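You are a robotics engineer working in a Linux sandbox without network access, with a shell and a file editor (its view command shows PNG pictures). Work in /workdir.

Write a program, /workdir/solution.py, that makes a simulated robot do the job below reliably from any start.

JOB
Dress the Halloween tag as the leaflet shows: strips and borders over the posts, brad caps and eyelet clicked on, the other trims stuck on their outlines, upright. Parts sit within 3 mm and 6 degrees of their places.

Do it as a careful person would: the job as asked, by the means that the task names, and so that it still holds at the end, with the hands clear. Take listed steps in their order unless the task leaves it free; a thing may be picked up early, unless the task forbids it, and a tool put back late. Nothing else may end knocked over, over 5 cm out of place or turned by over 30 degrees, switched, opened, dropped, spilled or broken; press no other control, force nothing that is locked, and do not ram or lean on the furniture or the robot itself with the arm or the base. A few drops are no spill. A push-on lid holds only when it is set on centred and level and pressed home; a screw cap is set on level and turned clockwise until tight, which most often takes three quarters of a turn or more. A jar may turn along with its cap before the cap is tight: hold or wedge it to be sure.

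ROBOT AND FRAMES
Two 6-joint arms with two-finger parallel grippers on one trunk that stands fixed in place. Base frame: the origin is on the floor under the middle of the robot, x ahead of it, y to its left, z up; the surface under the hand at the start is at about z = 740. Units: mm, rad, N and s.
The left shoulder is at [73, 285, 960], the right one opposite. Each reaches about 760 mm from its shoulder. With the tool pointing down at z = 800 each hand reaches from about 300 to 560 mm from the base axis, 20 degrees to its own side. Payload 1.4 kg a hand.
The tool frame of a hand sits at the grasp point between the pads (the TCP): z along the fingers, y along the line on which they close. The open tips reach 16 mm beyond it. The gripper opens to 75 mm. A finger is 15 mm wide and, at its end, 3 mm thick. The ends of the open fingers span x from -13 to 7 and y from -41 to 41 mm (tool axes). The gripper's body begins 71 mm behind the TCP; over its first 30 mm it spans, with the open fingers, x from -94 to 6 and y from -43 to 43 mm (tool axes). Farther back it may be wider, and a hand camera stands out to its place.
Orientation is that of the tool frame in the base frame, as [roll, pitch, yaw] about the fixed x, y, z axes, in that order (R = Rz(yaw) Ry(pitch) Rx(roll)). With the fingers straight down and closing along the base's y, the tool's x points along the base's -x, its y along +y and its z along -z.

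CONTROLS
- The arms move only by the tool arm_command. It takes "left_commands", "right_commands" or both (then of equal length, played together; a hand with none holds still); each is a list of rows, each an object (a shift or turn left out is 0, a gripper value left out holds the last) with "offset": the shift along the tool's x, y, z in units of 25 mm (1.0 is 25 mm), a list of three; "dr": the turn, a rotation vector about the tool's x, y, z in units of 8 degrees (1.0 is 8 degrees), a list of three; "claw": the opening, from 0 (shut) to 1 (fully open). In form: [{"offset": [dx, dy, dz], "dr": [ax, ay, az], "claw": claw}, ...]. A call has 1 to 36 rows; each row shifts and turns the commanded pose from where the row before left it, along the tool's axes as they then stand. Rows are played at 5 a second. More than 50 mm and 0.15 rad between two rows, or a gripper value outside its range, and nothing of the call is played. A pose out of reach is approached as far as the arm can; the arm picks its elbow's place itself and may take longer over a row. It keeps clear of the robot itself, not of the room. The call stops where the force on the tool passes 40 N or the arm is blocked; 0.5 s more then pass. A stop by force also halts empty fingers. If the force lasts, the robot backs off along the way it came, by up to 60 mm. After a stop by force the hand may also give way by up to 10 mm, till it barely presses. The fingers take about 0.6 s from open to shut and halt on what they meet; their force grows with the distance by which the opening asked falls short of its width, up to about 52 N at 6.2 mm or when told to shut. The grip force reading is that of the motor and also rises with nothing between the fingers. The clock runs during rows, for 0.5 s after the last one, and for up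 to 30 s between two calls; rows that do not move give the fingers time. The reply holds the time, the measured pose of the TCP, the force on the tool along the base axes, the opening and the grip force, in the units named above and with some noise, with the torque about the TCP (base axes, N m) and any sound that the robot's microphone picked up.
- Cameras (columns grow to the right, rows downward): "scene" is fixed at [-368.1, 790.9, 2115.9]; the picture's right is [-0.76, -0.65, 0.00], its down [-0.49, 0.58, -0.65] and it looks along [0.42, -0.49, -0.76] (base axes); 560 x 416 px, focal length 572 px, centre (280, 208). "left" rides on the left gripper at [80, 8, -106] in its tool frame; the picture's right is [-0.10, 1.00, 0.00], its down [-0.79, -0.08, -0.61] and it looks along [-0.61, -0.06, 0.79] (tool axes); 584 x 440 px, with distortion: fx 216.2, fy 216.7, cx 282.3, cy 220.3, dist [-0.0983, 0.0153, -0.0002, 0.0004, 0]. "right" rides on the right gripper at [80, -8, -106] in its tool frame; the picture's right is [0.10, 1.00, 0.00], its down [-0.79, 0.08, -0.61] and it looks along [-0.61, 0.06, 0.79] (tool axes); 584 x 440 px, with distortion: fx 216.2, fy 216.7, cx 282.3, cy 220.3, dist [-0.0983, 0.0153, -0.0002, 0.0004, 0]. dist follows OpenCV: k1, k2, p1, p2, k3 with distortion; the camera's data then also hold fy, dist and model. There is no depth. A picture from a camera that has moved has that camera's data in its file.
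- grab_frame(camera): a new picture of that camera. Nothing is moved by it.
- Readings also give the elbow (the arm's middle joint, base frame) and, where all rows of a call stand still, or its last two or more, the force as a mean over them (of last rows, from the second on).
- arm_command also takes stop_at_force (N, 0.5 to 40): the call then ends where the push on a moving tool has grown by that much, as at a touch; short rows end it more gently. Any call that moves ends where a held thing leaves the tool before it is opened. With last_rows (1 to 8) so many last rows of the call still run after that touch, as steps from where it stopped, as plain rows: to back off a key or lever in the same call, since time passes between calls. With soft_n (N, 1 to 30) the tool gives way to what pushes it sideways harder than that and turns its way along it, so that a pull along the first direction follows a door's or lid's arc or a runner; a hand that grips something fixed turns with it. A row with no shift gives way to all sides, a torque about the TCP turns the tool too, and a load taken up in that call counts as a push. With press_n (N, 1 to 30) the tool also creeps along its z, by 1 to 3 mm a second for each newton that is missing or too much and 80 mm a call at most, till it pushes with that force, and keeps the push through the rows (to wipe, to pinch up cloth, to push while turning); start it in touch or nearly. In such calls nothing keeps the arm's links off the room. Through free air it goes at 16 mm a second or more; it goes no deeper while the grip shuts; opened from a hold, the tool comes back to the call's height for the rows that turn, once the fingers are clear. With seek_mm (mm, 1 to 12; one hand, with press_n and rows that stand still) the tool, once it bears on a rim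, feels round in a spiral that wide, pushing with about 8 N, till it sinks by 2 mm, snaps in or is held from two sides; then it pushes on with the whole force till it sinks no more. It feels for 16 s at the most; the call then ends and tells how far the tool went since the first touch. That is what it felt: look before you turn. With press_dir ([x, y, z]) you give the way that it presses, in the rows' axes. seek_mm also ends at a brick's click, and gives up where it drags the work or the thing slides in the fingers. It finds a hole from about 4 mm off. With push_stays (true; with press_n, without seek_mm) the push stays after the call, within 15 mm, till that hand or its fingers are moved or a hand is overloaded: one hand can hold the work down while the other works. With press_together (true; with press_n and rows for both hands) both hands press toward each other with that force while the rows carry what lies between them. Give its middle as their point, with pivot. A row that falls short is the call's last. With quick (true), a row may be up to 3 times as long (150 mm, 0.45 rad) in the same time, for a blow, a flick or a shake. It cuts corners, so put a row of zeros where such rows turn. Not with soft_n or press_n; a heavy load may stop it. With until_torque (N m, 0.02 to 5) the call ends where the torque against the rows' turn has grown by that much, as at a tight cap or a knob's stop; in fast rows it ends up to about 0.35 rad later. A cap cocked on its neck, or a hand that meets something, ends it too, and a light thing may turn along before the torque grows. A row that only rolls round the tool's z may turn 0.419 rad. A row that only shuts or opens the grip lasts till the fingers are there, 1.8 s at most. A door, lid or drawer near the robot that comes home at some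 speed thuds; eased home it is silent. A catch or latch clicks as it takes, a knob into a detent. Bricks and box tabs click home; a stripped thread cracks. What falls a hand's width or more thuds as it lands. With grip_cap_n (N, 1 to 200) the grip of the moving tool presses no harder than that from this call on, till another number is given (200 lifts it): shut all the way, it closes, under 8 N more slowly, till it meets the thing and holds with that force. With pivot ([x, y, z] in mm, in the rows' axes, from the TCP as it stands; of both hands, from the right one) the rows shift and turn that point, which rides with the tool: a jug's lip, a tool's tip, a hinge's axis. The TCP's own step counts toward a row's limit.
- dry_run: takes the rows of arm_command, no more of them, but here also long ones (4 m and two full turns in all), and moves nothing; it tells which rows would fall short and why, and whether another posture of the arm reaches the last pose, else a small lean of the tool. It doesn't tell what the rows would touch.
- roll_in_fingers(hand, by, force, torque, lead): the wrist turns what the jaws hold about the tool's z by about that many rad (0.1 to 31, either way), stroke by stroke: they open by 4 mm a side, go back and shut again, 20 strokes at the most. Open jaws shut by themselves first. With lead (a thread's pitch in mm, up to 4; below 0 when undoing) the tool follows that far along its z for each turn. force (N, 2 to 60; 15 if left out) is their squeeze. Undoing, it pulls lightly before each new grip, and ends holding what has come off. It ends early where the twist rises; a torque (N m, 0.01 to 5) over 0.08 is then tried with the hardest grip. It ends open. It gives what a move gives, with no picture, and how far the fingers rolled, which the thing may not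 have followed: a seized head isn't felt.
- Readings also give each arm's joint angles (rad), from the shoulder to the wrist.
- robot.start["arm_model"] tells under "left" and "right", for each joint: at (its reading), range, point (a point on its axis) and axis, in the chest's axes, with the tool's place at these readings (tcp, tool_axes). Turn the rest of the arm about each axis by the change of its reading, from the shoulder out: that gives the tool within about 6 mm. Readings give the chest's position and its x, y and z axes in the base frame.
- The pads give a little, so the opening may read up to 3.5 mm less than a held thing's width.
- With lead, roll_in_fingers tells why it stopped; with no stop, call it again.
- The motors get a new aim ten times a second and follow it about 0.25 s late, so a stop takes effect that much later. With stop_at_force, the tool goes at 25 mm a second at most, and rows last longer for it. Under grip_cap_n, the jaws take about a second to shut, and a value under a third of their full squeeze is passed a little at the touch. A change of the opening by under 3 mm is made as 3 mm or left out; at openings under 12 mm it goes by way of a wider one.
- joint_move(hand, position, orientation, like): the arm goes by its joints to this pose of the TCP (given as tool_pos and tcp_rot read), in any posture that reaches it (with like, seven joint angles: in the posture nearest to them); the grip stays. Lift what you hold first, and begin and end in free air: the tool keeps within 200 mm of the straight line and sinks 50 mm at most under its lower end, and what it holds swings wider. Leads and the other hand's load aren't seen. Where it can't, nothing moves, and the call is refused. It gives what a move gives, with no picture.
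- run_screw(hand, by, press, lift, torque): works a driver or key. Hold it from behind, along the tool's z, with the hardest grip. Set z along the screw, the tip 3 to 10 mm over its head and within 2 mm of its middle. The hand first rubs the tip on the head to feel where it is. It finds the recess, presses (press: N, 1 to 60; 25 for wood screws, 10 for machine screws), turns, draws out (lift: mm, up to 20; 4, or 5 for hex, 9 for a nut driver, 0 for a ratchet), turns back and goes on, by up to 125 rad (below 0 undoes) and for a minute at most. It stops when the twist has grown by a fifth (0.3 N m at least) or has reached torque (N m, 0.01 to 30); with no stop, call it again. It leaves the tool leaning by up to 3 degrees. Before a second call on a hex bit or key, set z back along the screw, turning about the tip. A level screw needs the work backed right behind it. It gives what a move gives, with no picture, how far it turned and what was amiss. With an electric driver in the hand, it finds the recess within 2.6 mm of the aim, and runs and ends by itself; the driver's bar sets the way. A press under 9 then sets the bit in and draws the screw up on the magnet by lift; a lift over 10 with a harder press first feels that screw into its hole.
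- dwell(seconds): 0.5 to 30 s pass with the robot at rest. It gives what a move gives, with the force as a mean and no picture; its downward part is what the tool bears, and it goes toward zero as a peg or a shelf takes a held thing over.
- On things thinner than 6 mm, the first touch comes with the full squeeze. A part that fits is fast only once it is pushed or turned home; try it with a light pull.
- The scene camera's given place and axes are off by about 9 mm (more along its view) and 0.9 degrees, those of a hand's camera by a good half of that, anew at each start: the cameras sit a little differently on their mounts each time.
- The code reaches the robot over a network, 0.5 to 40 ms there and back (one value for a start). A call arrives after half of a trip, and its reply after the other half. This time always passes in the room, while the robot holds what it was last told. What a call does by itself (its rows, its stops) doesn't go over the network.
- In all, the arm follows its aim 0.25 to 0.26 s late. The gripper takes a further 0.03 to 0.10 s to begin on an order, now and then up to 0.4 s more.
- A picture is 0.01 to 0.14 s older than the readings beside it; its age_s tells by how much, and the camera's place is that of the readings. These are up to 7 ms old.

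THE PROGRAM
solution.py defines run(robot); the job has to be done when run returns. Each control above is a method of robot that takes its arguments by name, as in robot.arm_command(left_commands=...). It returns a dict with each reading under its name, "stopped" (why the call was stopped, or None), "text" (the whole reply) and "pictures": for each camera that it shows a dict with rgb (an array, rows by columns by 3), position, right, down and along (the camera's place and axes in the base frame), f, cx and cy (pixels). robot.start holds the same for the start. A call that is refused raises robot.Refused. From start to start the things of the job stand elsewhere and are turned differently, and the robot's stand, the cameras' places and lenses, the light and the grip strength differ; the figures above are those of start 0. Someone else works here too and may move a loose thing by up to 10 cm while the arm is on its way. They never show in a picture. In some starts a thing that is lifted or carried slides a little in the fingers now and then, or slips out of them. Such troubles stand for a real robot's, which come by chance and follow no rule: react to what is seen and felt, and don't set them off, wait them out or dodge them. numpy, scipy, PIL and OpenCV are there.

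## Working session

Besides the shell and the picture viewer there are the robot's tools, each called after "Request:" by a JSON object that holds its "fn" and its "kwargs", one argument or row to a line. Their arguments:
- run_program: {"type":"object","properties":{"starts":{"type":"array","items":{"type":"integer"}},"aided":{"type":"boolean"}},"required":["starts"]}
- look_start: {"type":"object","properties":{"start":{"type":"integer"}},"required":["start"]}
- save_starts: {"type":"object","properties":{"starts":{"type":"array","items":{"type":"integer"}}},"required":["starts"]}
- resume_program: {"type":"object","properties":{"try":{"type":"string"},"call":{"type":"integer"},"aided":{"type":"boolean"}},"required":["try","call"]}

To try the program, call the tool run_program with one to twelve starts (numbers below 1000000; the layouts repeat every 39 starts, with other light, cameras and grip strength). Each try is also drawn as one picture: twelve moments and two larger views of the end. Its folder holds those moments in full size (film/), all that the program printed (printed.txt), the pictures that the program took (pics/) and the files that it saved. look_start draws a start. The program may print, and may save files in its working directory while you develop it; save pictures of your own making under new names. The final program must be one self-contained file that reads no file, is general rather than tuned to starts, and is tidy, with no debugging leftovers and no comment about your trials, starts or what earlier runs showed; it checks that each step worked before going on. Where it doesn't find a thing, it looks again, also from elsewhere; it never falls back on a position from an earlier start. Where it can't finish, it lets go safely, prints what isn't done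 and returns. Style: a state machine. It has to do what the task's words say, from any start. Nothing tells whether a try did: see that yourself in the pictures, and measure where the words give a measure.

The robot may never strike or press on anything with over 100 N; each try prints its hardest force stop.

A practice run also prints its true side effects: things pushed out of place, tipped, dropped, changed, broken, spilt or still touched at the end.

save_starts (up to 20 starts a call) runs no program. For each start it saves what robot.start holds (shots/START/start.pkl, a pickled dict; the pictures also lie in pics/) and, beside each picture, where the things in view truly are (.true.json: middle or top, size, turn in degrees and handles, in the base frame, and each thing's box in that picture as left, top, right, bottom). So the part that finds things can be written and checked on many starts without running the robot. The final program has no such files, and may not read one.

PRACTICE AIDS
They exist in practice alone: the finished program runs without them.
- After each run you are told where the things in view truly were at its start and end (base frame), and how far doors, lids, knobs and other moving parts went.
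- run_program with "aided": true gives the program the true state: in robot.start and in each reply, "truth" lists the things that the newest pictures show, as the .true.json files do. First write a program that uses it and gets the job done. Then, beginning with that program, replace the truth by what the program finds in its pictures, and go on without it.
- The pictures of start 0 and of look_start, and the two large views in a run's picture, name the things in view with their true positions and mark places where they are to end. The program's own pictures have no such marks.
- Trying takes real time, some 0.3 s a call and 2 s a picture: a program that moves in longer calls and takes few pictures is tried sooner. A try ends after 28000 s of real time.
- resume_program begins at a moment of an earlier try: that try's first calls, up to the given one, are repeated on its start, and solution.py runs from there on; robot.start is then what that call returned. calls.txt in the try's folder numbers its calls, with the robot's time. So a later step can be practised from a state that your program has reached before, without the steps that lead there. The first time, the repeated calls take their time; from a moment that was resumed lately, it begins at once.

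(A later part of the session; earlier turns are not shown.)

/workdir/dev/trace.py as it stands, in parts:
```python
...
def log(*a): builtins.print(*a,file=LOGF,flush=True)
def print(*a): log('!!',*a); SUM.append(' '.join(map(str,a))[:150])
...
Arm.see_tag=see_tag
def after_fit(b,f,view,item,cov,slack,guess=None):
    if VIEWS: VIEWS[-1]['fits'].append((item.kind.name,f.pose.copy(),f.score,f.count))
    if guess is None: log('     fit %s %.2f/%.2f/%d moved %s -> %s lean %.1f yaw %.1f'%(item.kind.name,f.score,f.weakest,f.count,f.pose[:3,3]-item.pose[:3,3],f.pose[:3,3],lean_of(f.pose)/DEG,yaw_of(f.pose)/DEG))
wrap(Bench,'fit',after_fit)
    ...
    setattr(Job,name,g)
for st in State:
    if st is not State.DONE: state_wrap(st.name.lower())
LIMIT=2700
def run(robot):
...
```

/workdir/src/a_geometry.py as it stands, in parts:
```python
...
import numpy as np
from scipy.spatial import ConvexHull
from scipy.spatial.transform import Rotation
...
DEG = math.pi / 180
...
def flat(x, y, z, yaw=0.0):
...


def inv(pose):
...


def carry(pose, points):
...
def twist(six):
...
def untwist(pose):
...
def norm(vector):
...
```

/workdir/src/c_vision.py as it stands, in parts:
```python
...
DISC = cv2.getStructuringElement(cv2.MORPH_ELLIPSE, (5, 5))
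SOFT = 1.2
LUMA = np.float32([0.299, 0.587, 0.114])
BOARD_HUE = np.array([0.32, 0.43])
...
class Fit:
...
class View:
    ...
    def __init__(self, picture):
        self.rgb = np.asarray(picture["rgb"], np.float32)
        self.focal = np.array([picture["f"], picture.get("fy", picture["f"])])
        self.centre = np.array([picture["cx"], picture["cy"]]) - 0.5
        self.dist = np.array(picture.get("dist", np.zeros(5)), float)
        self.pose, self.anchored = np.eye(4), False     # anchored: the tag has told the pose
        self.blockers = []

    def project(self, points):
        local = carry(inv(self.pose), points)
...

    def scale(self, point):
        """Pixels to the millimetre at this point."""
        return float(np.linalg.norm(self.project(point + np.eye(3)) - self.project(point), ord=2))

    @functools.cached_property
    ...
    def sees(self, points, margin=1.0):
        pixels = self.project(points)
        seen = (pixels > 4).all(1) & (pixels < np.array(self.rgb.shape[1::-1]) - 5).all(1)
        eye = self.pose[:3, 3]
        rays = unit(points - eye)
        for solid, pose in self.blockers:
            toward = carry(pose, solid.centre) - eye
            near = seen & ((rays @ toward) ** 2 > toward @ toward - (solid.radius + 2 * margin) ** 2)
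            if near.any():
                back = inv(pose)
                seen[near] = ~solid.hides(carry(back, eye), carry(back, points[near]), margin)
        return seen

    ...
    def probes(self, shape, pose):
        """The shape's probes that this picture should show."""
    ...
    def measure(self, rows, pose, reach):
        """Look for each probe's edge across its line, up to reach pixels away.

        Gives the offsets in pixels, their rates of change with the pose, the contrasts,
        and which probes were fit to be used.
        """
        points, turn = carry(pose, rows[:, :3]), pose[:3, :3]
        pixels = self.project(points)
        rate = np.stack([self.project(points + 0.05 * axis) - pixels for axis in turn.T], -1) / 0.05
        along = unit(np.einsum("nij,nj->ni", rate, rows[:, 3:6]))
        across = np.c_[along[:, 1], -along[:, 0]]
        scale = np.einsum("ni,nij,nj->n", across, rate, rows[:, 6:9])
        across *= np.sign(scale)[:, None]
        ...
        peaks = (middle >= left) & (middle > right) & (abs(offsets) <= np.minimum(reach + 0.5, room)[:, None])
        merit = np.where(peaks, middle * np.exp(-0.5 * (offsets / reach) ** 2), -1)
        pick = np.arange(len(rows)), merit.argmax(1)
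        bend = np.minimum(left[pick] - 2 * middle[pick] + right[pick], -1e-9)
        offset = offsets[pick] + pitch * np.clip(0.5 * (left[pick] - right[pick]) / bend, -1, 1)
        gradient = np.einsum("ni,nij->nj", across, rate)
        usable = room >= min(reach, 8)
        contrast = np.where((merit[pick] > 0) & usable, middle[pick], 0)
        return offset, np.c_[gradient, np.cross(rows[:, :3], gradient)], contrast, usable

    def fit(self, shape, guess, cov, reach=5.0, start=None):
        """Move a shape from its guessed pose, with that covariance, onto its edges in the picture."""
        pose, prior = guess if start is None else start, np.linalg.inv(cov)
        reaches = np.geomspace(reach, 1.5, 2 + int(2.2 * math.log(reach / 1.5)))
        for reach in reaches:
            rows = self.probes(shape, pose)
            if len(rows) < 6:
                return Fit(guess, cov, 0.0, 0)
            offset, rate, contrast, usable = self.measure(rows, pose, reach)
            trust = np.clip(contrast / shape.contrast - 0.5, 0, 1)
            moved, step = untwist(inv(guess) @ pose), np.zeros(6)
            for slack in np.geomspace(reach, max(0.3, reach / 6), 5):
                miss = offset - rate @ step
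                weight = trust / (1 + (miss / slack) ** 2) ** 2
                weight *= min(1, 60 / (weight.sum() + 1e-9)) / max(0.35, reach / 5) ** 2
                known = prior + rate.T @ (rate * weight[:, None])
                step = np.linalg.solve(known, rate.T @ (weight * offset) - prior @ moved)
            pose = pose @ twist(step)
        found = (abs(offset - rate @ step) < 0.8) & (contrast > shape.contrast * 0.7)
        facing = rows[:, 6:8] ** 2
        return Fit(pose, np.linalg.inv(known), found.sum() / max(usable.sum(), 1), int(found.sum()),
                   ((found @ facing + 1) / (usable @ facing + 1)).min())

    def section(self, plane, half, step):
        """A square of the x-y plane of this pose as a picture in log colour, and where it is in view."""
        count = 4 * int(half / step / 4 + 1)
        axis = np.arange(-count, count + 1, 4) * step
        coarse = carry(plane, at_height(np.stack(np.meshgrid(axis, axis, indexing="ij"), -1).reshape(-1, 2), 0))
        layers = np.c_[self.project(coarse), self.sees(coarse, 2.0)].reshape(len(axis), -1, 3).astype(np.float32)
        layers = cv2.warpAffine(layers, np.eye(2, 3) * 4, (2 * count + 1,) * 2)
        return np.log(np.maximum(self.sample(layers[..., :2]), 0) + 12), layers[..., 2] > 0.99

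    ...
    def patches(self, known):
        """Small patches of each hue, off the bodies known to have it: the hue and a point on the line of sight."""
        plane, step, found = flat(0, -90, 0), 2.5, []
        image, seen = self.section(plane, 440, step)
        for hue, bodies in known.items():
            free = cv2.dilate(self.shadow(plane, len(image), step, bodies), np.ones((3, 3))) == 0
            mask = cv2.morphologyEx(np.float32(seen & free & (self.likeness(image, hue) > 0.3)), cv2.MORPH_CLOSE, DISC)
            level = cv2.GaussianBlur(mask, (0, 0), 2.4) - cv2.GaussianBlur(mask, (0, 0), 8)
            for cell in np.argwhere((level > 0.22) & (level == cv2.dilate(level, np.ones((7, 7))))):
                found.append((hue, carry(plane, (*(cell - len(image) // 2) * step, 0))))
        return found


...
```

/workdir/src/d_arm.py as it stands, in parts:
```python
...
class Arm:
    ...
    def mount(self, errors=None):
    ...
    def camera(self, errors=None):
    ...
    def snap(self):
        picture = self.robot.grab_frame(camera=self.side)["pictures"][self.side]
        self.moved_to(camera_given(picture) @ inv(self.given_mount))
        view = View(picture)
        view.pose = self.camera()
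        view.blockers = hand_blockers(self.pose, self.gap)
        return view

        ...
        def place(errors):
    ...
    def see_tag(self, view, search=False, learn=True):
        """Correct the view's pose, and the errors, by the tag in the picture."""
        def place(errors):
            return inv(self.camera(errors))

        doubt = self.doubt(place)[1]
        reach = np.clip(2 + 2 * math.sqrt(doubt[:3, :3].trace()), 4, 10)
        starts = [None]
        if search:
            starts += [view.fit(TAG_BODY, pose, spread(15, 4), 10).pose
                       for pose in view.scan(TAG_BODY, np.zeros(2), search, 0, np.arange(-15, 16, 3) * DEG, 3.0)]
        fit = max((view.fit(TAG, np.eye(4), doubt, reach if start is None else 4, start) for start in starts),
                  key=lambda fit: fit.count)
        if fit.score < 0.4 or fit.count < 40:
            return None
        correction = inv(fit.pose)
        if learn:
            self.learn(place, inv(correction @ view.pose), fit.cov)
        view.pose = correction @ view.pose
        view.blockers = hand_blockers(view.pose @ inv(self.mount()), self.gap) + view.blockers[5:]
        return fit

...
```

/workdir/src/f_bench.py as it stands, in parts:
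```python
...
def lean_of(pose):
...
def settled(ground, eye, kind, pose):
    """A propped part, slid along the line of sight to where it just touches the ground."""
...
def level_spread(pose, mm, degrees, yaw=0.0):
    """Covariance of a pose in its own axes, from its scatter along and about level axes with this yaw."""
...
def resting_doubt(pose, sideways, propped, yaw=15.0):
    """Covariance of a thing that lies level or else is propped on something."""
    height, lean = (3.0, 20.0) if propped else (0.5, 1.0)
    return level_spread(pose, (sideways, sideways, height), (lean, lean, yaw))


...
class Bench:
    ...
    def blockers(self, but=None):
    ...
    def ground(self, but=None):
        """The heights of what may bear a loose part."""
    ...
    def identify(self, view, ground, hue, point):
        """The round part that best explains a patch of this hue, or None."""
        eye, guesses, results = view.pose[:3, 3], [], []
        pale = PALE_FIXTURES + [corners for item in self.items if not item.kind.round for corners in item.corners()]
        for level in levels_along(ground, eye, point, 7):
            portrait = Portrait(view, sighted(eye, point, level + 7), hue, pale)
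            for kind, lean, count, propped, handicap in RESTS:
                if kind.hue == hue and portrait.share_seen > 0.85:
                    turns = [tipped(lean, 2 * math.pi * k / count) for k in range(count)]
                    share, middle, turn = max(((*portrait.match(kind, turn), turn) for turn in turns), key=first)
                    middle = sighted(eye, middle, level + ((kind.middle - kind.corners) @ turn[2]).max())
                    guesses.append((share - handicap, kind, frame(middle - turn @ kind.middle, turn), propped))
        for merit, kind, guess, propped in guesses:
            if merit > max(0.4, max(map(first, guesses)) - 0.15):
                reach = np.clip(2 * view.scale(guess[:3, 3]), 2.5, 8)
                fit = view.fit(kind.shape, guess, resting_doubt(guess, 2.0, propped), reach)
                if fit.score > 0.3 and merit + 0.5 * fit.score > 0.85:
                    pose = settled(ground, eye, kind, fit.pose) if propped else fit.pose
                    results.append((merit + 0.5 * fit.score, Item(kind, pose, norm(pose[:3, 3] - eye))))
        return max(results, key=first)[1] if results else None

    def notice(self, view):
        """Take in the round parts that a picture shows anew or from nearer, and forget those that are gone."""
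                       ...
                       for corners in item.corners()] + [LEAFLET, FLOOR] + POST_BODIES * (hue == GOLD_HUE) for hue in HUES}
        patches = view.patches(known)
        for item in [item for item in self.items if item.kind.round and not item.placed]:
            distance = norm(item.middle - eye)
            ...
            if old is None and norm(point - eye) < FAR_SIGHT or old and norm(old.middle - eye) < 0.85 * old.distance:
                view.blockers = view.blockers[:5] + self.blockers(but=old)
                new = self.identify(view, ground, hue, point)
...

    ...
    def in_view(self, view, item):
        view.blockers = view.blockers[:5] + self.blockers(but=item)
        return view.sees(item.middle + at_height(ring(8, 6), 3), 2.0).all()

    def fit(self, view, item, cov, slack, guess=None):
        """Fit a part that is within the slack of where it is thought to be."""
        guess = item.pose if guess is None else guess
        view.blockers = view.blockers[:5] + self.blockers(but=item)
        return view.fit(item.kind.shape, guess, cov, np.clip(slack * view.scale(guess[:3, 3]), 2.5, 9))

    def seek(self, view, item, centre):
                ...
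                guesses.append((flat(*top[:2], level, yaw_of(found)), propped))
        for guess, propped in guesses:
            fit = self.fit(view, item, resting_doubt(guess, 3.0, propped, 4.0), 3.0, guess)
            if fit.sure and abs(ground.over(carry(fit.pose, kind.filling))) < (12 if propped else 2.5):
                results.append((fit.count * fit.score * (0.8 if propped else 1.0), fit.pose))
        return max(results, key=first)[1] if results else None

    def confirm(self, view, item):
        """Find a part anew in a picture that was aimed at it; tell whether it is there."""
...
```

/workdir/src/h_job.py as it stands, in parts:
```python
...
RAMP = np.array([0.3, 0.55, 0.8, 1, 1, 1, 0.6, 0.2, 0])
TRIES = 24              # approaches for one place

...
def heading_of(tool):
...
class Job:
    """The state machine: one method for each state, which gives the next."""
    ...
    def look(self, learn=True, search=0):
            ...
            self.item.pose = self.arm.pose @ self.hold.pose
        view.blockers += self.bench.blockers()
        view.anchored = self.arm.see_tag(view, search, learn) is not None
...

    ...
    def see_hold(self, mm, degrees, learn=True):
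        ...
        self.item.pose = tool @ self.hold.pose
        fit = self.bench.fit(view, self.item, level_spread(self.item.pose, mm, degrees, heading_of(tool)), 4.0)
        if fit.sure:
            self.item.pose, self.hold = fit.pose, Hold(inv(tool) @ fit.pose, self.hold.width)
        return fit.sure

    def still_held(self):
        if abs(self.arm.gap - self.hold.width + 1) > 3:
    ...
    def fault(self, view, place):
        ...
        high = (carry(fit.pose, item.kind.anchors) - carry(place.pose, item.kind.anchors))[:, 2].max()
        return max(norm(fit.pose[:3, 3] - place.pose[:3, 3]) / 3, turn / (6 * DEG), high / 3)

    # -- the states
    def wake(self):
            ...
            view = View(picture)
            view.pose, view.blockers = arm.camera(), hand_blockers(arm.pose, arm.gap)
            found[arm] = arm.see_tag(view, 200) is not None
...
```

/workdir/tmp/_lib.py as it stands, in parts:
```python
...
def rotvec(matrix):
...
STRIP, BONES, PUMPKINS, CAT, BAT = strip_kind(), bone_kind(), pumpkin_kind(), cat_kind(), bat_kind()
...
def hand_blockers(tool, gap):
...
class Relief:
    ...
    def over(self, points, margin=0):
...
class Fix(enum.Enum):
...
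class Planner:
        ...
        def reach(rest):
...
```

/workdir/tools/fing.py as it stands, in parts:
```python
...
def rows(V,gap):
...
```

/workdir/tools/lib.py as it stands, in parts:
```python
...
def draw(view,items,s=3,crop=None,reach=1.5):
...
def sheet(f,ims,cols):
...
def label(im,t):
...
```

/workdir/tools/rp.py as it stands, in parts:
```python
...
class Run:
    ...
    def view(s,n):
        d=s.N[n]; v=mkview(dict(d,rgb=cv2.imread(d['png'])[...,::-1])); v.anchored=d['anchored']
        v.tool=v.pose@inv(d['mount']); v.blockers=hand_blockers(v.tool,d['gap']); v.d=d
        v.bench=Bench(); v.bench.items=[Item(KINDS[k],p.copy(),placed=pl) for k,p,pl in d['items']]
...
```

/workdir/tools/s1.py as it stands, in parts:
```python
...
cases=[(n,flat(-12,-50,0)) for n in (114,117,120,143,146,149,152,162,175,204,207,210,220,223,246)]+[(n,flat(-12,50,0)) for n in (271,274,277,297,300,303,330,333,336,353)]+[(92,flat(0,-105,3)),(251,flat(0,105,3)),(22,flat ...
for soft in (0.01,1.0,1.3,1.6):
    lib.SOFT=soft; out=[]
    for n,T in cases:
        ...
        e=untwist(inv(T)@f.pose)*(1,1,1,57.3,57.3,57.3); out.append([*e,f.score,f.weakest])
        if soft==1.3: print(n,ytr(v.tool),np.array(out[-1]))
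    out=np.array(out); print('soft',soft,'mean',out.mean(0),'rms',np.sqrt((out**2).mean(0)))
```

```bash
cd /workdir; python - <<'EOF'
p='src/c_vision.py'; s=open(p).read()
s=s.replace('''        Gives the offsets in pixels, their rates of change with the pose, the contrasts,
        and which probes were fit to be used.''','''        Gives the offsets in pixels, their rates of change with the pose and with the blooming
        of edges, the contrasts, and which probes were fit to be used.''')
s=s.replace("np.c_[gradient, np.cross(rows[:, :3], gradient)], contrast","np.c_[gradient, np.cross(rows[:, :3], gradient), width == 0], contrast")
s=s.replace('''        pose, prior = guess if start is None else start, np.linalg.inv(cov)
''','''        pose, prior = guess if start is None else start, np.linalg.inv(block_diag(cov, BLOOM ** 2))
''')
s=s.replace("moved, step = untwist(inv(guess) @ pose), np.zeros(6)","moved, step = np.r_[untwist(inv(guess) @ pose), 0], np.zeros(7)")
s=s.replace("pose = pose @ twist(step)","pose = pose @ twist(step[:6])")
s=s.replace("Fit(pose, np.linalg.inv(known), found","Fit(pose, np.linalg.inv(known)[:6, :6], found")
s=s.replace("SOFT = 1.2\n","SOFT, BLOOM = 1.3, 0.25     # pixels: how much more hues are blurred, and how far edges may seem to grow\n")
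s=s.replace("plane, step, found = flat(0, -90, 0), 2.5, []\n        image, seen = self.section(plane, 440, step)","plane, step, found = flat(0, -130, 0), 2.5, []\n        image, seen = self.section(plane, 480, step)")
open(p,'w').write(s)
p='src/a_geometry.py'; s=open(p).read()
s=s.replace("from scipy.spatial import ConvexHull","from scipy.linalg import block_diag\nfrom scipy.spatial import ConvexHull")
open(p,'w').write(s)
p='src/f_bench.py'; s=open(p).read()
s=s.replace('''        patches = view.patches(known)
''','''        view.heed([])
        patches = view.patches(known)
''')
s=s.replace("view.blockers = view.blockers[:5] + self.blockers(but=old)","view.heed(self.blockers(but=old))").replace("view.blockers = view.blockers[:5] + self.blockers(but=item)","view.heed(self.blockers(but=item))")
s=s.replace('''        for guess, propped in guesses:
            fit = self.fit(view, item, resting_doubt(guess, 3.0, propped, 4.0), 3.0, guess)
            if fit.sure and abs(ground.over(carry(fit.pose, kind.filling))) < (12 if propped else 2.5):
                results.append((fit.count * fit.score * (0.8 if propped else 1.0), fit.pose))
''','''        for guess, propped in guesses:
            if abs(ground.over(carry(guess, kind.filling))) < (12 if propped else 1.6):
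                fit = self.fit(view, item, resting_doubt(guess, 3.0, propped, 4.0), 3.0, guess)
                if fit.sure:
                    pose = settled(ground, eye, kind, fit.pose) if propped else fit.pose
                    results.append((fit.count * fit.score * (0.8 if propped else 1.0), pose))
''')
s=s.replace("height, lean = (3.0, 20.0) if propped else (0.5, 1.0)","height, lean = (3.0, 20.0) if propped else (0.3, 0.5)")
open(p,'w').write(s)
p='src/c_vision.py'; s=open(p).read()
s=s.replace('''        self.blockers = []

''','''        self.hand, self.things = [], []                 # bodies with their poses

    def heed(self, things):
        self.things = things

''')
s=s.replace("for solid, pose in self.blockers:","for solid, pose in self.hand + self.things:")
open(p,'w').write(s)
p='src/d_arm.py'; s=open(p).read()
s=s.replace("view.blockers = hand_blockers(self.pose, self.gap)","view.hand = hand_blockers(self.pose, self.gap)")
s=s.replace("view.blockers = hand_blockers(view.pose @ inv(self.mount()), self.gap) + view.blockers[5:]","view.hand = hand_blockers(view.pose @ inv(self.mount()), self.gap)")
open(p,'w').write(s)
p='src/h_job.py'; s=open(p).read()
s=s.replace("view.blockers += self.bench.blockers()","view.heed(self.bench.blockers())")
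s=s.replace("view.pose, view.blockers = arm.camera()","view.pose, view.hand = arm.camera()")
s=s.replace('''        return max(norm(fit.pose[:3, 3] - place.pose[:3, 3]) / 3, turn / (6 * DEG), high / 3)
''','''        share = max(norm((fit.pose - place.pose)[:2, 3]) / 3, turn / (6 * DEG), high / 3)
        return share / 1.8 if place.fix is Fix.POSTS else share     # on its posts, a part cannot be a little off
''')
open(p,'w').write(s)
EOF
grep -n blockers src/*.py; sed -i 's/v.blockers=hand_blockers/v.hand=hand_blockers/' tools/rp.py
cd tools; sed -i 's/for soft in (0.01,1.0,1.3,1.6):/for soft in (0.01,.15,.25,.5):/; s/lib.SOFT=soft/lib.BLOOM=soft/; s/if soft==1.3/if soft==9/' s1.py; python s1.py
cat > s2.py <<'EOF'
from rp import *
import lib
R=Run('030')
# in-hand views right after the grip: the strip should be level
for bl in (.01,.25,.5):
  lib.BLOOM=bl; out=[]
  for v in R.V:
    if v['state']=='grip' and v['held']:
        V=R.view(v['n']); it=[i for i in V.bench.items if i.kind is STRIP and i.pose[2,3]>10][0]
        f=V.bench.fit(V,it,level_spread(it.pose,(1.5,.7,.7),(1,2.5,1)),4.0)
        out.append([*untwist(inv(it.pose)@f.pose)*(1,1,1,57.3,57.3,57.3),f.score])
  out=np.array(out); print(bl,len(out),'mean',out.mean(0),'rms',np.sqrt((out**2).mean(0)))
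EOF
python s2.py
```

```text
src/b_kit.py:213:def hand_blockers(tool, gap):
src/d_arm.py:168:        view.hand = hand_blockers(self.pose, self.gap)
src/d_arm.py:203:        view.hand = hand_blockers(view.pose @ inv(self.mount()), self.gap)
src/f_bench.py:100:    def blockers(self, but=None):
src/f_bench.py:145:                view.heed(self.blockers(but=old))
src/f_bench.py:161:        view.heed(self.blockers(but=item))
src/f_bench.py:167:        view.heed(self.blockers(but=item))
src/f_bench.py:173:        view.heed(self.blockers(but=item))
src/h_job.py:100:        view.heed(self.bench.blockers())
src/h_job.py:164:            view.pose, view.hand = arm.camera(), hand_blockers(arm.pose, arm.gap)
soft 0.01 mean [ 0.11 -0.    0.87  0.13  0.29  0.    0.85  0.79] rms [0.44 0.24 1.18 0.79 0.58 0.15 0.85 0.8 ]
soft 0.15 mean [ 0.1  -0.03  0.55  0.06  0.16  0.01  0.85  0.8 ] rms [0.32 0.22 0.77 0.6  0.4  0.15 0.85 0.8 ]
soft 0.25 mean [ 0.1  -0.03  0.5   0.04  0.13  0.01  0.85  0.8 ] rms [0.33 0.22 0.75 0.58 0.39 0.15 0.85 0.81]
soft 0.5 mean [ 0.12 -0.03  0.4   0.03  0.15  0.01  0.85  0.79] rms [0.31 0.22 0.56 0.56 0.32 0.15 0.85 0.8 ]
0.01 10 mean [-0.05  0.08  0.33  0.1   0.18  0.14  0.82] rms [1.11 0.62 0.9  0.23 1.44 0.5  0.82]
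0.25 10 mean [-0.08  0.09  0.24  0.1   0.13  0.14  0.82] rms [1.11 0.62 0.73 0.22 1.41 0.5  0.82]
0.5 10 mean [-0.08  0.09  0.23  0.09  0.13  0.15  0.82] rms [1.11 0.62 0.71 0.22 1.4  0.49 0.82]
```

```bash
cd /workdir; sed -i 's/SOFT, BLOOM = 1.3, 0.25 /SOFT, BLOOM = 1.3, 0.4  /' src/c_vision.py; grep -A3 "look #" runs/030_start0/trace.txt | grep -B2 "hold" | grep -A2 -E "look #(100|129|182|231|258|284|318)" | cut -c1-170; cd tools; cat > s2.py <<'EOF'
from rp import *
import lib
R=Run('030'); ims=[]
for v in R.V:
    if v['state']=='grip' and v['held']:
        V=R.view(v['n']); it=[i for i in V.bench.items if i.kind is STRIP and i.pose[2,3]>10][0]
        f=V.bench.fit(V,it,level_spread(it.pose,(1.5,.7,.7),(1,2.5,1)),4.0)
        print(v['n'],f.pose[:3,3],six if 0 else rotvec(f.pose)*57.3,f.score,f.count)
        if v['n'] in (100,258,318): ims.append(label(draw(V,[(STRIP.shape,f.pose)],3,(200,0,380,300)),v['n']))
sheet('/workdir/tmp/a.png',ims,3)
EOF
python s2.py
```

```text
   look #100 r tag=0.92/610 d[-0.9  1.3 -0.4] tool [  -1.5 -104.1   36.9] 0/0/0
     fit strip 0.69/0.66/66 moved [ 0.  -0.   0.9] -> [  -1.4 -104.    23.8] lean 0.9 yaw 0.4
     hold True [-0.2 -0.  13. ] anchors [  86.6 -103.4   22.6  -89.4 -104.7   25. ] gap 13.2 TRUE-est [ 0.4  0.  -0.3] yaw -90 tilt 0
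--
   look #129 r tag=0.90/449 d[-0.1  0.2 -0.4] tool [-11.9 -51.1  35.1] -1/7/0
     fit strip 0.63/0.51/69 moved [ 0.6 -0.3  0.2] -> [-13.3 -51.4  20.5] lean 3.1 yaw -0.2
     hold True [ 3.1 -0.4 14.4] anchors [  74.7  -51.7   18.7 -101.3  -51.1   22.3] gap 13.2 TRUE-est [ 0.3  0.3 -1. ] yaw -90 tilt 1
--
   look #182 r tag=0.93/421 d[-0.8 -0.1 -1. ] tool [-13.5 -50.6  36.7] -1/-19/0
     fit strip 0.64/0.54/50 moved [-0.3 -0.2  0.1] -> [-12.1 -50.9  20.7] lean 0.2 yaw -0.3
     hold True [-6.3 -0.2 14.7] anchors [  75.8  -51.4   21.  -100.1  -50.4   20.4] gap 13.1 TRUE-est [ 0.2 -0.1 -1.2] yaw -90 tilt 0
--
   look #231 r tag=0.90/428 d[-0.  -0.5 -0.1] tool [-13.3 -50.3  35.4] 1/0/-1
     fit strip 0.62/0.50/68 moved [1.  0.1 1.5] -> [-12.7 -50.3  20.8] lean 0.7 yaw 0.1
     hold True [-0.8  0.1 14.6] anchors [  75.3  -50.2   19.8 -100.7  -50.5   21.7] gap 13.3 TRUE-est [-0.3  0.3 -0.3] yaw -90 tilt 0
--
   look #258 l tag=0.91/498 d[-0.   0.7 -0.5] tool [ -1.2 105.3  37.4] 0/-1/0
     fit strip 0.54/0.39/53 moved [ 1.1 -0.2 -0.4] -> [  0.8 105.2  23. ] lean 2.7 yaw -0.1
     hold True [-2.1 -0.2 14.4] anchors [ 88.7 105.   18.8 -87.1 105.4  27.1] gap 13.6 TRUE-est [0.2 0.8 0.5] yaw -90 tilt 0
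--
   look #284 l tag=0.90/326 d[ 0.1 -0.4 -0.4] tool [-11.   49.   36.2] -1/-1/0
     fit strip 0.42/0.33/42 moved [ 0.5 -0.4 -0.8] -> [-10.1  48.6  20.9] lean 2.6 yaw -0.6
     hold False [-0.7  0.  14.6] anchors [ 77.4  48.2  19.6 -98.6  49.9  23.8] gap 13.2 TRUE-est [-0.4  1.  -1.2] yaw -90 tilt 0
--
   look #318 l tag=0.88/338 d[-0.1  0.3 -0.4] tool [-13.2  50.9  35.6] 1/-1/0
     fit strip 0.68/0.62/76 moved [ 0.2 -0.9  0. ] -> [-13.6  50.   18.5] lean 2.2 yaw -0.0
     hold True [ 0.2 -0.9 17.1] anchors [  74.3   50.    15.1 -101.5   50.1   21.8] gap 13.2 TRUE-est [-0.5  1.   0. ] yaw -89 tilt 3
100 [  -1.34 -104.05   24.17] [0.21 0.98 0.43] 0.84375 81
129 [-13.34 -51.24  20.9 ] [-3.18  1.38 -0.04] 0.9 99
182 [-11.95 -50.63  21.66] [ 0.   -0.44  0.01] 0.7435897435897436 58
231 [-12.6  -50.4   20.74] [-0.51  0.74  0.11] 0.8703703703703703 94
258 [  0.8  105.26  23.29] [ 0.53  2.92 -0.13] 0.6262626262626263 62
284 [-10.1   49.12  22.38] [ 0.2   0.82 -0.1 ] 0.8160919540229885 71
318 [-13.41  51.01  19.38] [-0.06  2.96  0.43] 0.8 80
459 [-12.92  49.19  18.26] [ 0.02 -0.23 -0.51] 0.8703703703703703 94
629 [   0.32 -104.98   22.27] [-0.3   0.43 -0.78] 0.968421052631579 92
683 [-12.09  50.42  21.2 ] [ 0.86  0.51 -0.06] 0.7411764705882353 63
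```

View /workdir/tmp/a.png

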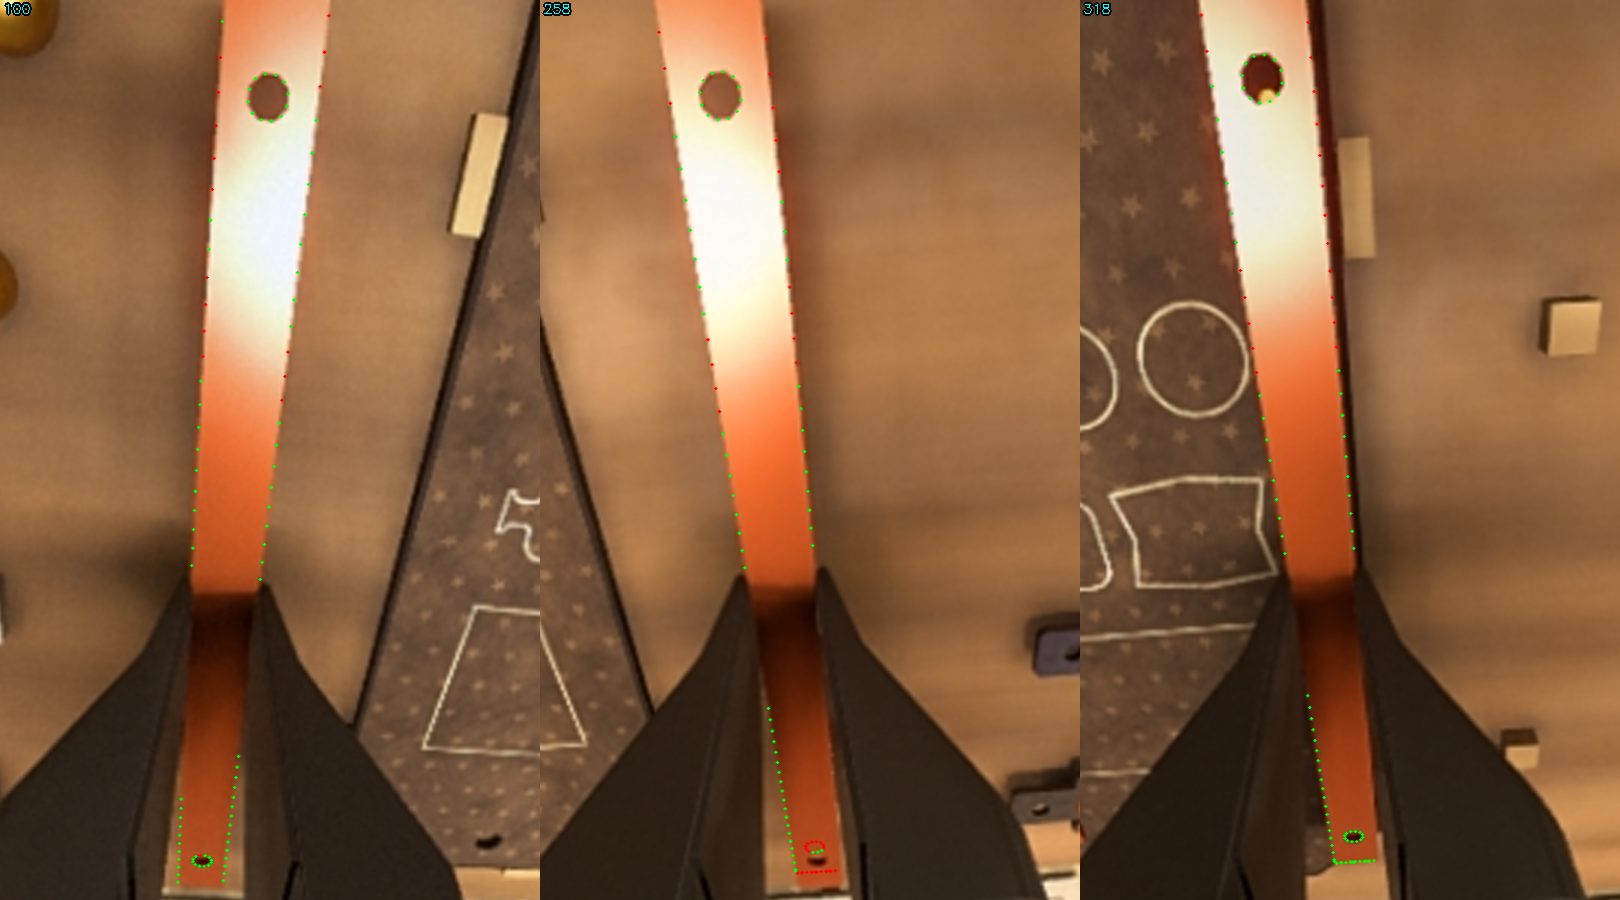

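```bash
cd /workdir; python - <<'EOF'
p='src/c_vision.py'; s=open(p).read()
s=s.replace('''    def section(self, plane''','''    def best_fit(self, shape, guess, cov, reach):
        """The best of the fits from the guess and from poses that are a little off it."""
        def merit(fit):
            moved = untwist(inv(guess) @ fit.pose)
            return (fit.score + fit.weakest / 2) * min(fit.count, 30) - 0.25 * moved @ np.linalg.solve(cov, moved)

        points, steps = self.probes(shape, guess)[:, :3], 1.2 * np.linalg.cholesky(cov).T
        pixels, starts = self.project(carry(guess, points)), [guess]
        for start in (guess @ twist(step) for step in (*steps, *-steps)):
            starts += [start] * bool((abs(self.project(carry(start, points)) - pixels) > 2).any())
        return max([self.fit(shape, guess, cov, reach), *(self.fit(shape, guess, cov, 2.3, start) for start in starts)], key=merit)

    def section(self, plane''')
open(p,'w').write(s)
p='src/f_bench.py'; s=open(p).read()
s=s.replace('''    def fit(self, view, item, cov, slack, guess=None):
        """Fit a part that is within the slack of where it is thought to be."""
        guess = item.pose if guess is None else guess
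        view.heed(self.blockers(but=item))
        return view.fit(item.kind.shape, guess, cov, np.clip(slack * view.scale(guess[:3, 3]), 2.5, 9))
''','''    def fit(self, view, item, cov, slack):
        """Fit a part that is within the slack of where it is thought to be."""
        view.heed(self.blockers(but=item))
        return view.best_fit(item.kind.shape, item.pose, cov, view.reach(item.pose, slack))
''')
s=s.replace("fit = self.fit(view, item, resting_doubt(guess, 3.0, propped, 4.0), 3.0, guess)","fit = view.fit(kind.shape, guess, resting_doubt(guess, 3.0, propped, 4.0), view.reach(guess, 3.0))")
s=s.replace('''                reach = np.clip(2 * view.scale(guess[:3, 3]), 2.5, 8)
                fit = view.fit(kind.shape, guess, resting_doubt(guess, 2.0, propped), reach)
''','''                fit = view.fit(kind.shape, guess, resting_doubt(guess, 2.0, propped), view.reach(guess, 2.0))
''')
open(p,'w').write(s)
p='src/c_vision.py'; s=open(p).read()
s=s.replace('''    def scale(self, point):
        """Pixels to the millimetre at this point."""
        return float(np.linalg.norm(self.project(point + np.eye(3)) - self.project(point), ord=2))
''','''    def reach(self, pose, mm):
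        """How many pixels to search for a thing that may be so far from this pose."""
        point = pose[:3, 3]
        return np.clip(mm * np.linalg.norm(self.project(point + np.eye(3)) - self.project(point), ord=2), 2.5, 9)
''')
open(p,'w').write(s)
p='src/h_job.py'; s=open(p).read()
s=s.replace('''        fit = self.bench.fit(view, self.item, level_spread(self.item.pose, mm, degrees, heading_of(tool)), 4.0)
        if fit.sure:
''','''        fit = self.bench.fit(view, self.item, level_spread(self.item.pose, mm, degrees, heading_of(tool)), 4.0)
        if fit.score < 0.7 or not fit.sure:
            slid = self.bench.fit(view, self.item, level_spread(self.item.pose, *SLIDING, heading_of(tool)), 6.0)
            fit = slid if slid.sure and (slid.score > fit.score + 0.12 or not fit.sure) else fit
        if fit.sure:
''')
s=s.replace("TRIES = 24 ","SLIDING = (3.0, 0.8, 3.0), (1.5, 6.0, 1.5)      # how far a part may slide in the fingers, mm and degrees\nTRIES = 24 ")
open(p,'w').write(s)
p='dev/trace.py'; s=open(p).read()
s=s.replace("def after_fit(b,f,view,item,cov,slack,guess=None):","def after_fit(b,f,view,item,cov,slack):").replace("    if guess is None: log(","    log(")
s=s.replace("for st in State:","""_choose=Job.choose
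def choose(j):
    todo=[p for p in j.places if p.item is None]
    if todo and todo[0].tries>=DEVTRIES:
        print('DEV skip',todo[0].kind.name); j.places.remove(todo[0]); SKIPPED.append(todo[0].kind.name)
    return _choose(j)
Job.choose=choose; SKIPPED=[]; DEVTRIES=9
for st in State:""")
s=s.replace("LIMIT=2700","LIMIT=2100")
open(p,'w').write(s)
EOF
grep -n "\.scale(" src/*.py; cd tools; python s2.py; python -c "
from rp import *
R=Run('030')
b=None
for n in (5,8,11,14,17,22,25,28,31,34,37,40,43,46,49,52,55,58,61,64,67,92,120):
    v=R.view(n); b=b or v.bench; t=time.time(); b.notice(v); print(n,'%.2f'%(time.time()-t),' '.join('%s(%d,%d,%d)'%(i.kind.name[:3],*i.pose[:2,3],lean_of(i.pose)/DEG) for i in b.items if i.kind.round))
"
```

```text
100 [  -1.34 -104.04   24.15] [0.21 0.96 0.43] 0.84375 81
129 [-13.34 -51.24  20.91] [-3.21  1.39 -0.04] 0.9090909090909091 100
182 [-11.94 -50.63  21.65] [ 0.   -0.42  0.01] 0.7435897435897436 58
231 [-12.64 -50.39  20.72] [-0.5   0.71  0.1 ] 0.8796296296296297 95
258 [  0.77 105.44  24.58] [0.57 0.48 0.14] 0.8023255813953488 69
284 [-10.1   49.11  22.37] [ 0.17  0.83 -0.1 ] 0.8160919540229885 71
318 [-13.41  51.01  19.36] [-0.07  2.95  0.43] 0.801980198019802 81
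459 [-12.92  49.19  18.26] [ 0.02 -0.23 -0.51] 0.8703703703703703 94
629 [   0.34 -104.98   22.28] [-0.3   0.44 -0.78] 0.968421052631579 92
683 [-12.11  50.41  21.23] [ 0.89  0.46 -0.06] 0.7586206896551724 66
5 0.14 
8 0.12 
11 0.30 bra(-103,-149,0)
14 0.19 bra(-103,-149,0) bra(-57,-158,0) ora(-7,-179,0)
17 0.33 bra(-103,-148,0) bra(-57,-158,0) ora(-7,-179,0) bra(-106,-205,0)
22 0.19 bra(-103,-148,0) bra(-57,-158,0) ora(-7,-179,0) bra(-106,-205,0) eye(-123,-297,91) pur(-37,-297,0) gre(5,-269,0)
25 0.37 bra(-103,-148,0) bra(-56,-158,0) ora(-6,-180,0) bra(-105,-206,0) eye(-123,-297,91) pur(-37,-297,0) gre(5,-268,0)
28 0.24 bra(-103,-148,0) bra(-56,-158,0) ora(-6,-180,0) bra(-105,-206,0) eye(-123,-297,91) pur(-37,-297,0) gre(5,-268,0)
31 0.06 bra(-103,-148,0) bra(-56,-158,0) ora(-6,-180,0) bra(-105,-206,0) eye(-123,-297,91) pur(-37,-297,0) gre(5,-268,0)
34 0.06 bra(-103,-148,0) bra(-56,-158,0) ora(-6,-180,0) bra(-105,-206,0) eye(-123,-297,91) pur(-37,-297,0) gre(5,-268,0)
37 0.65 bra(-103,-148,0) bra(-56,-158,0) ora(-6,-180,0) bra(-105,-206,0) eye(-123,-297,92) pur(-37,-297,0) gre(5,-268,0) bra(-77,-400,0)
40 0.06 bra(-103,-148,0) bra(-56,-158,0) ora(-6,-180,0) bra(-105,-206,0) eye(-123,-297,92) pur(-37,-297,0) gre(5,-268,0) bra(-77,-400,0)
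43 0.37 bra(-103,-148,0) bra(-56,-158,0) ora(-6,-180,0) bra(-105,-206,0) eye(-123,-297,92) pur(-38,-298,0) gre(5,-268,0) bra(-77,-400,0)
46 0.19 bra(-103,-148,0) bra(-56,-158,0) ora(-6,-180,0) bra(-105,-206,0) eye(-123,-297,92) pur(-38,-298,0) gre(5,-268,0) bra(-77,-400,0)
49 0.20 bra(-103,-148,0) bra(-56,-158,0) ora(-6,-180,0) bra(-105,-206,0) eye(-123,-297,92) pur(-38,-298,0) gre(5,-268,0) bra(-76,-399,0)
52 0.11 bra(-103,-148,0) bra(-56,-158,0) ora(-6,-180,0) bra(-105,-206,0) eye(-123,-297,92) pur(-38,-298,0) gre(5,-268,0) bra(-76,-399,0)
55 0.31 bra(-103,-149,0) bra(-56,-159,0) ora(-6,-181,0) bra(-105,-206,0) eye(-123,-297,92) pur(-38,-298,0) gre(5,-268,0) bra(-76,-399,0)
58 0.10 bra(-103,-149,0) bra(-56,-159,0) ora(-6,-181,0) bra(-105,-206,0) eye(-123,-297,92) pur(-38,-298,0) gre(5,-268,0) bra(-76,-399,0)
61 0.05 bra(-103,-149,0) bra(-56,-159,0) ora(-6,-181,0) bra(-105,-206,0) eye(-123,-297,92) pur(-38,-298,0) gre(5,-268,0) bra(-76,-399,0)
64 0.05 bra(-103,-149,0) bra(-56,-159,0) ora(-6,-181,0) bra(-105,-206,0) eye(-123,-297,92) pur(-38,-298,0) gre(5,-268,0) bra(-76,-399,0)
67 0.05 bra(-103,-149,0) bra(-56,-159,0) ora(-6,-181,0) bra(-105,-206,0) eye(-123,-297,92) pur(-38,-298,0) gre(5,-268,0) bra(-76,-399,0)
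92 0.05 bra(-103,-149,0) bra(-56,-159,0) ora(-6,-181,0) bra(-105,-206,0) eye(-123,-297,92) pur(-38,-298,0) gre(5,-268,0) bra(-76,-399,0)
120 0.16 bra(-103,-149,0) bra(-56,-159,0) ora(-6,-181,0) bra(-105,-206,0) eye(-123,-297,92) pur(-38,-298,0) gre(5,-268,0) bra(-76,-399,0)
```

```bash
cd /workdir; cat src/*.py dev/trace.py > solution.py; python -c "import solution" ; rm -f trace.txt
```

```text
(no output)
```

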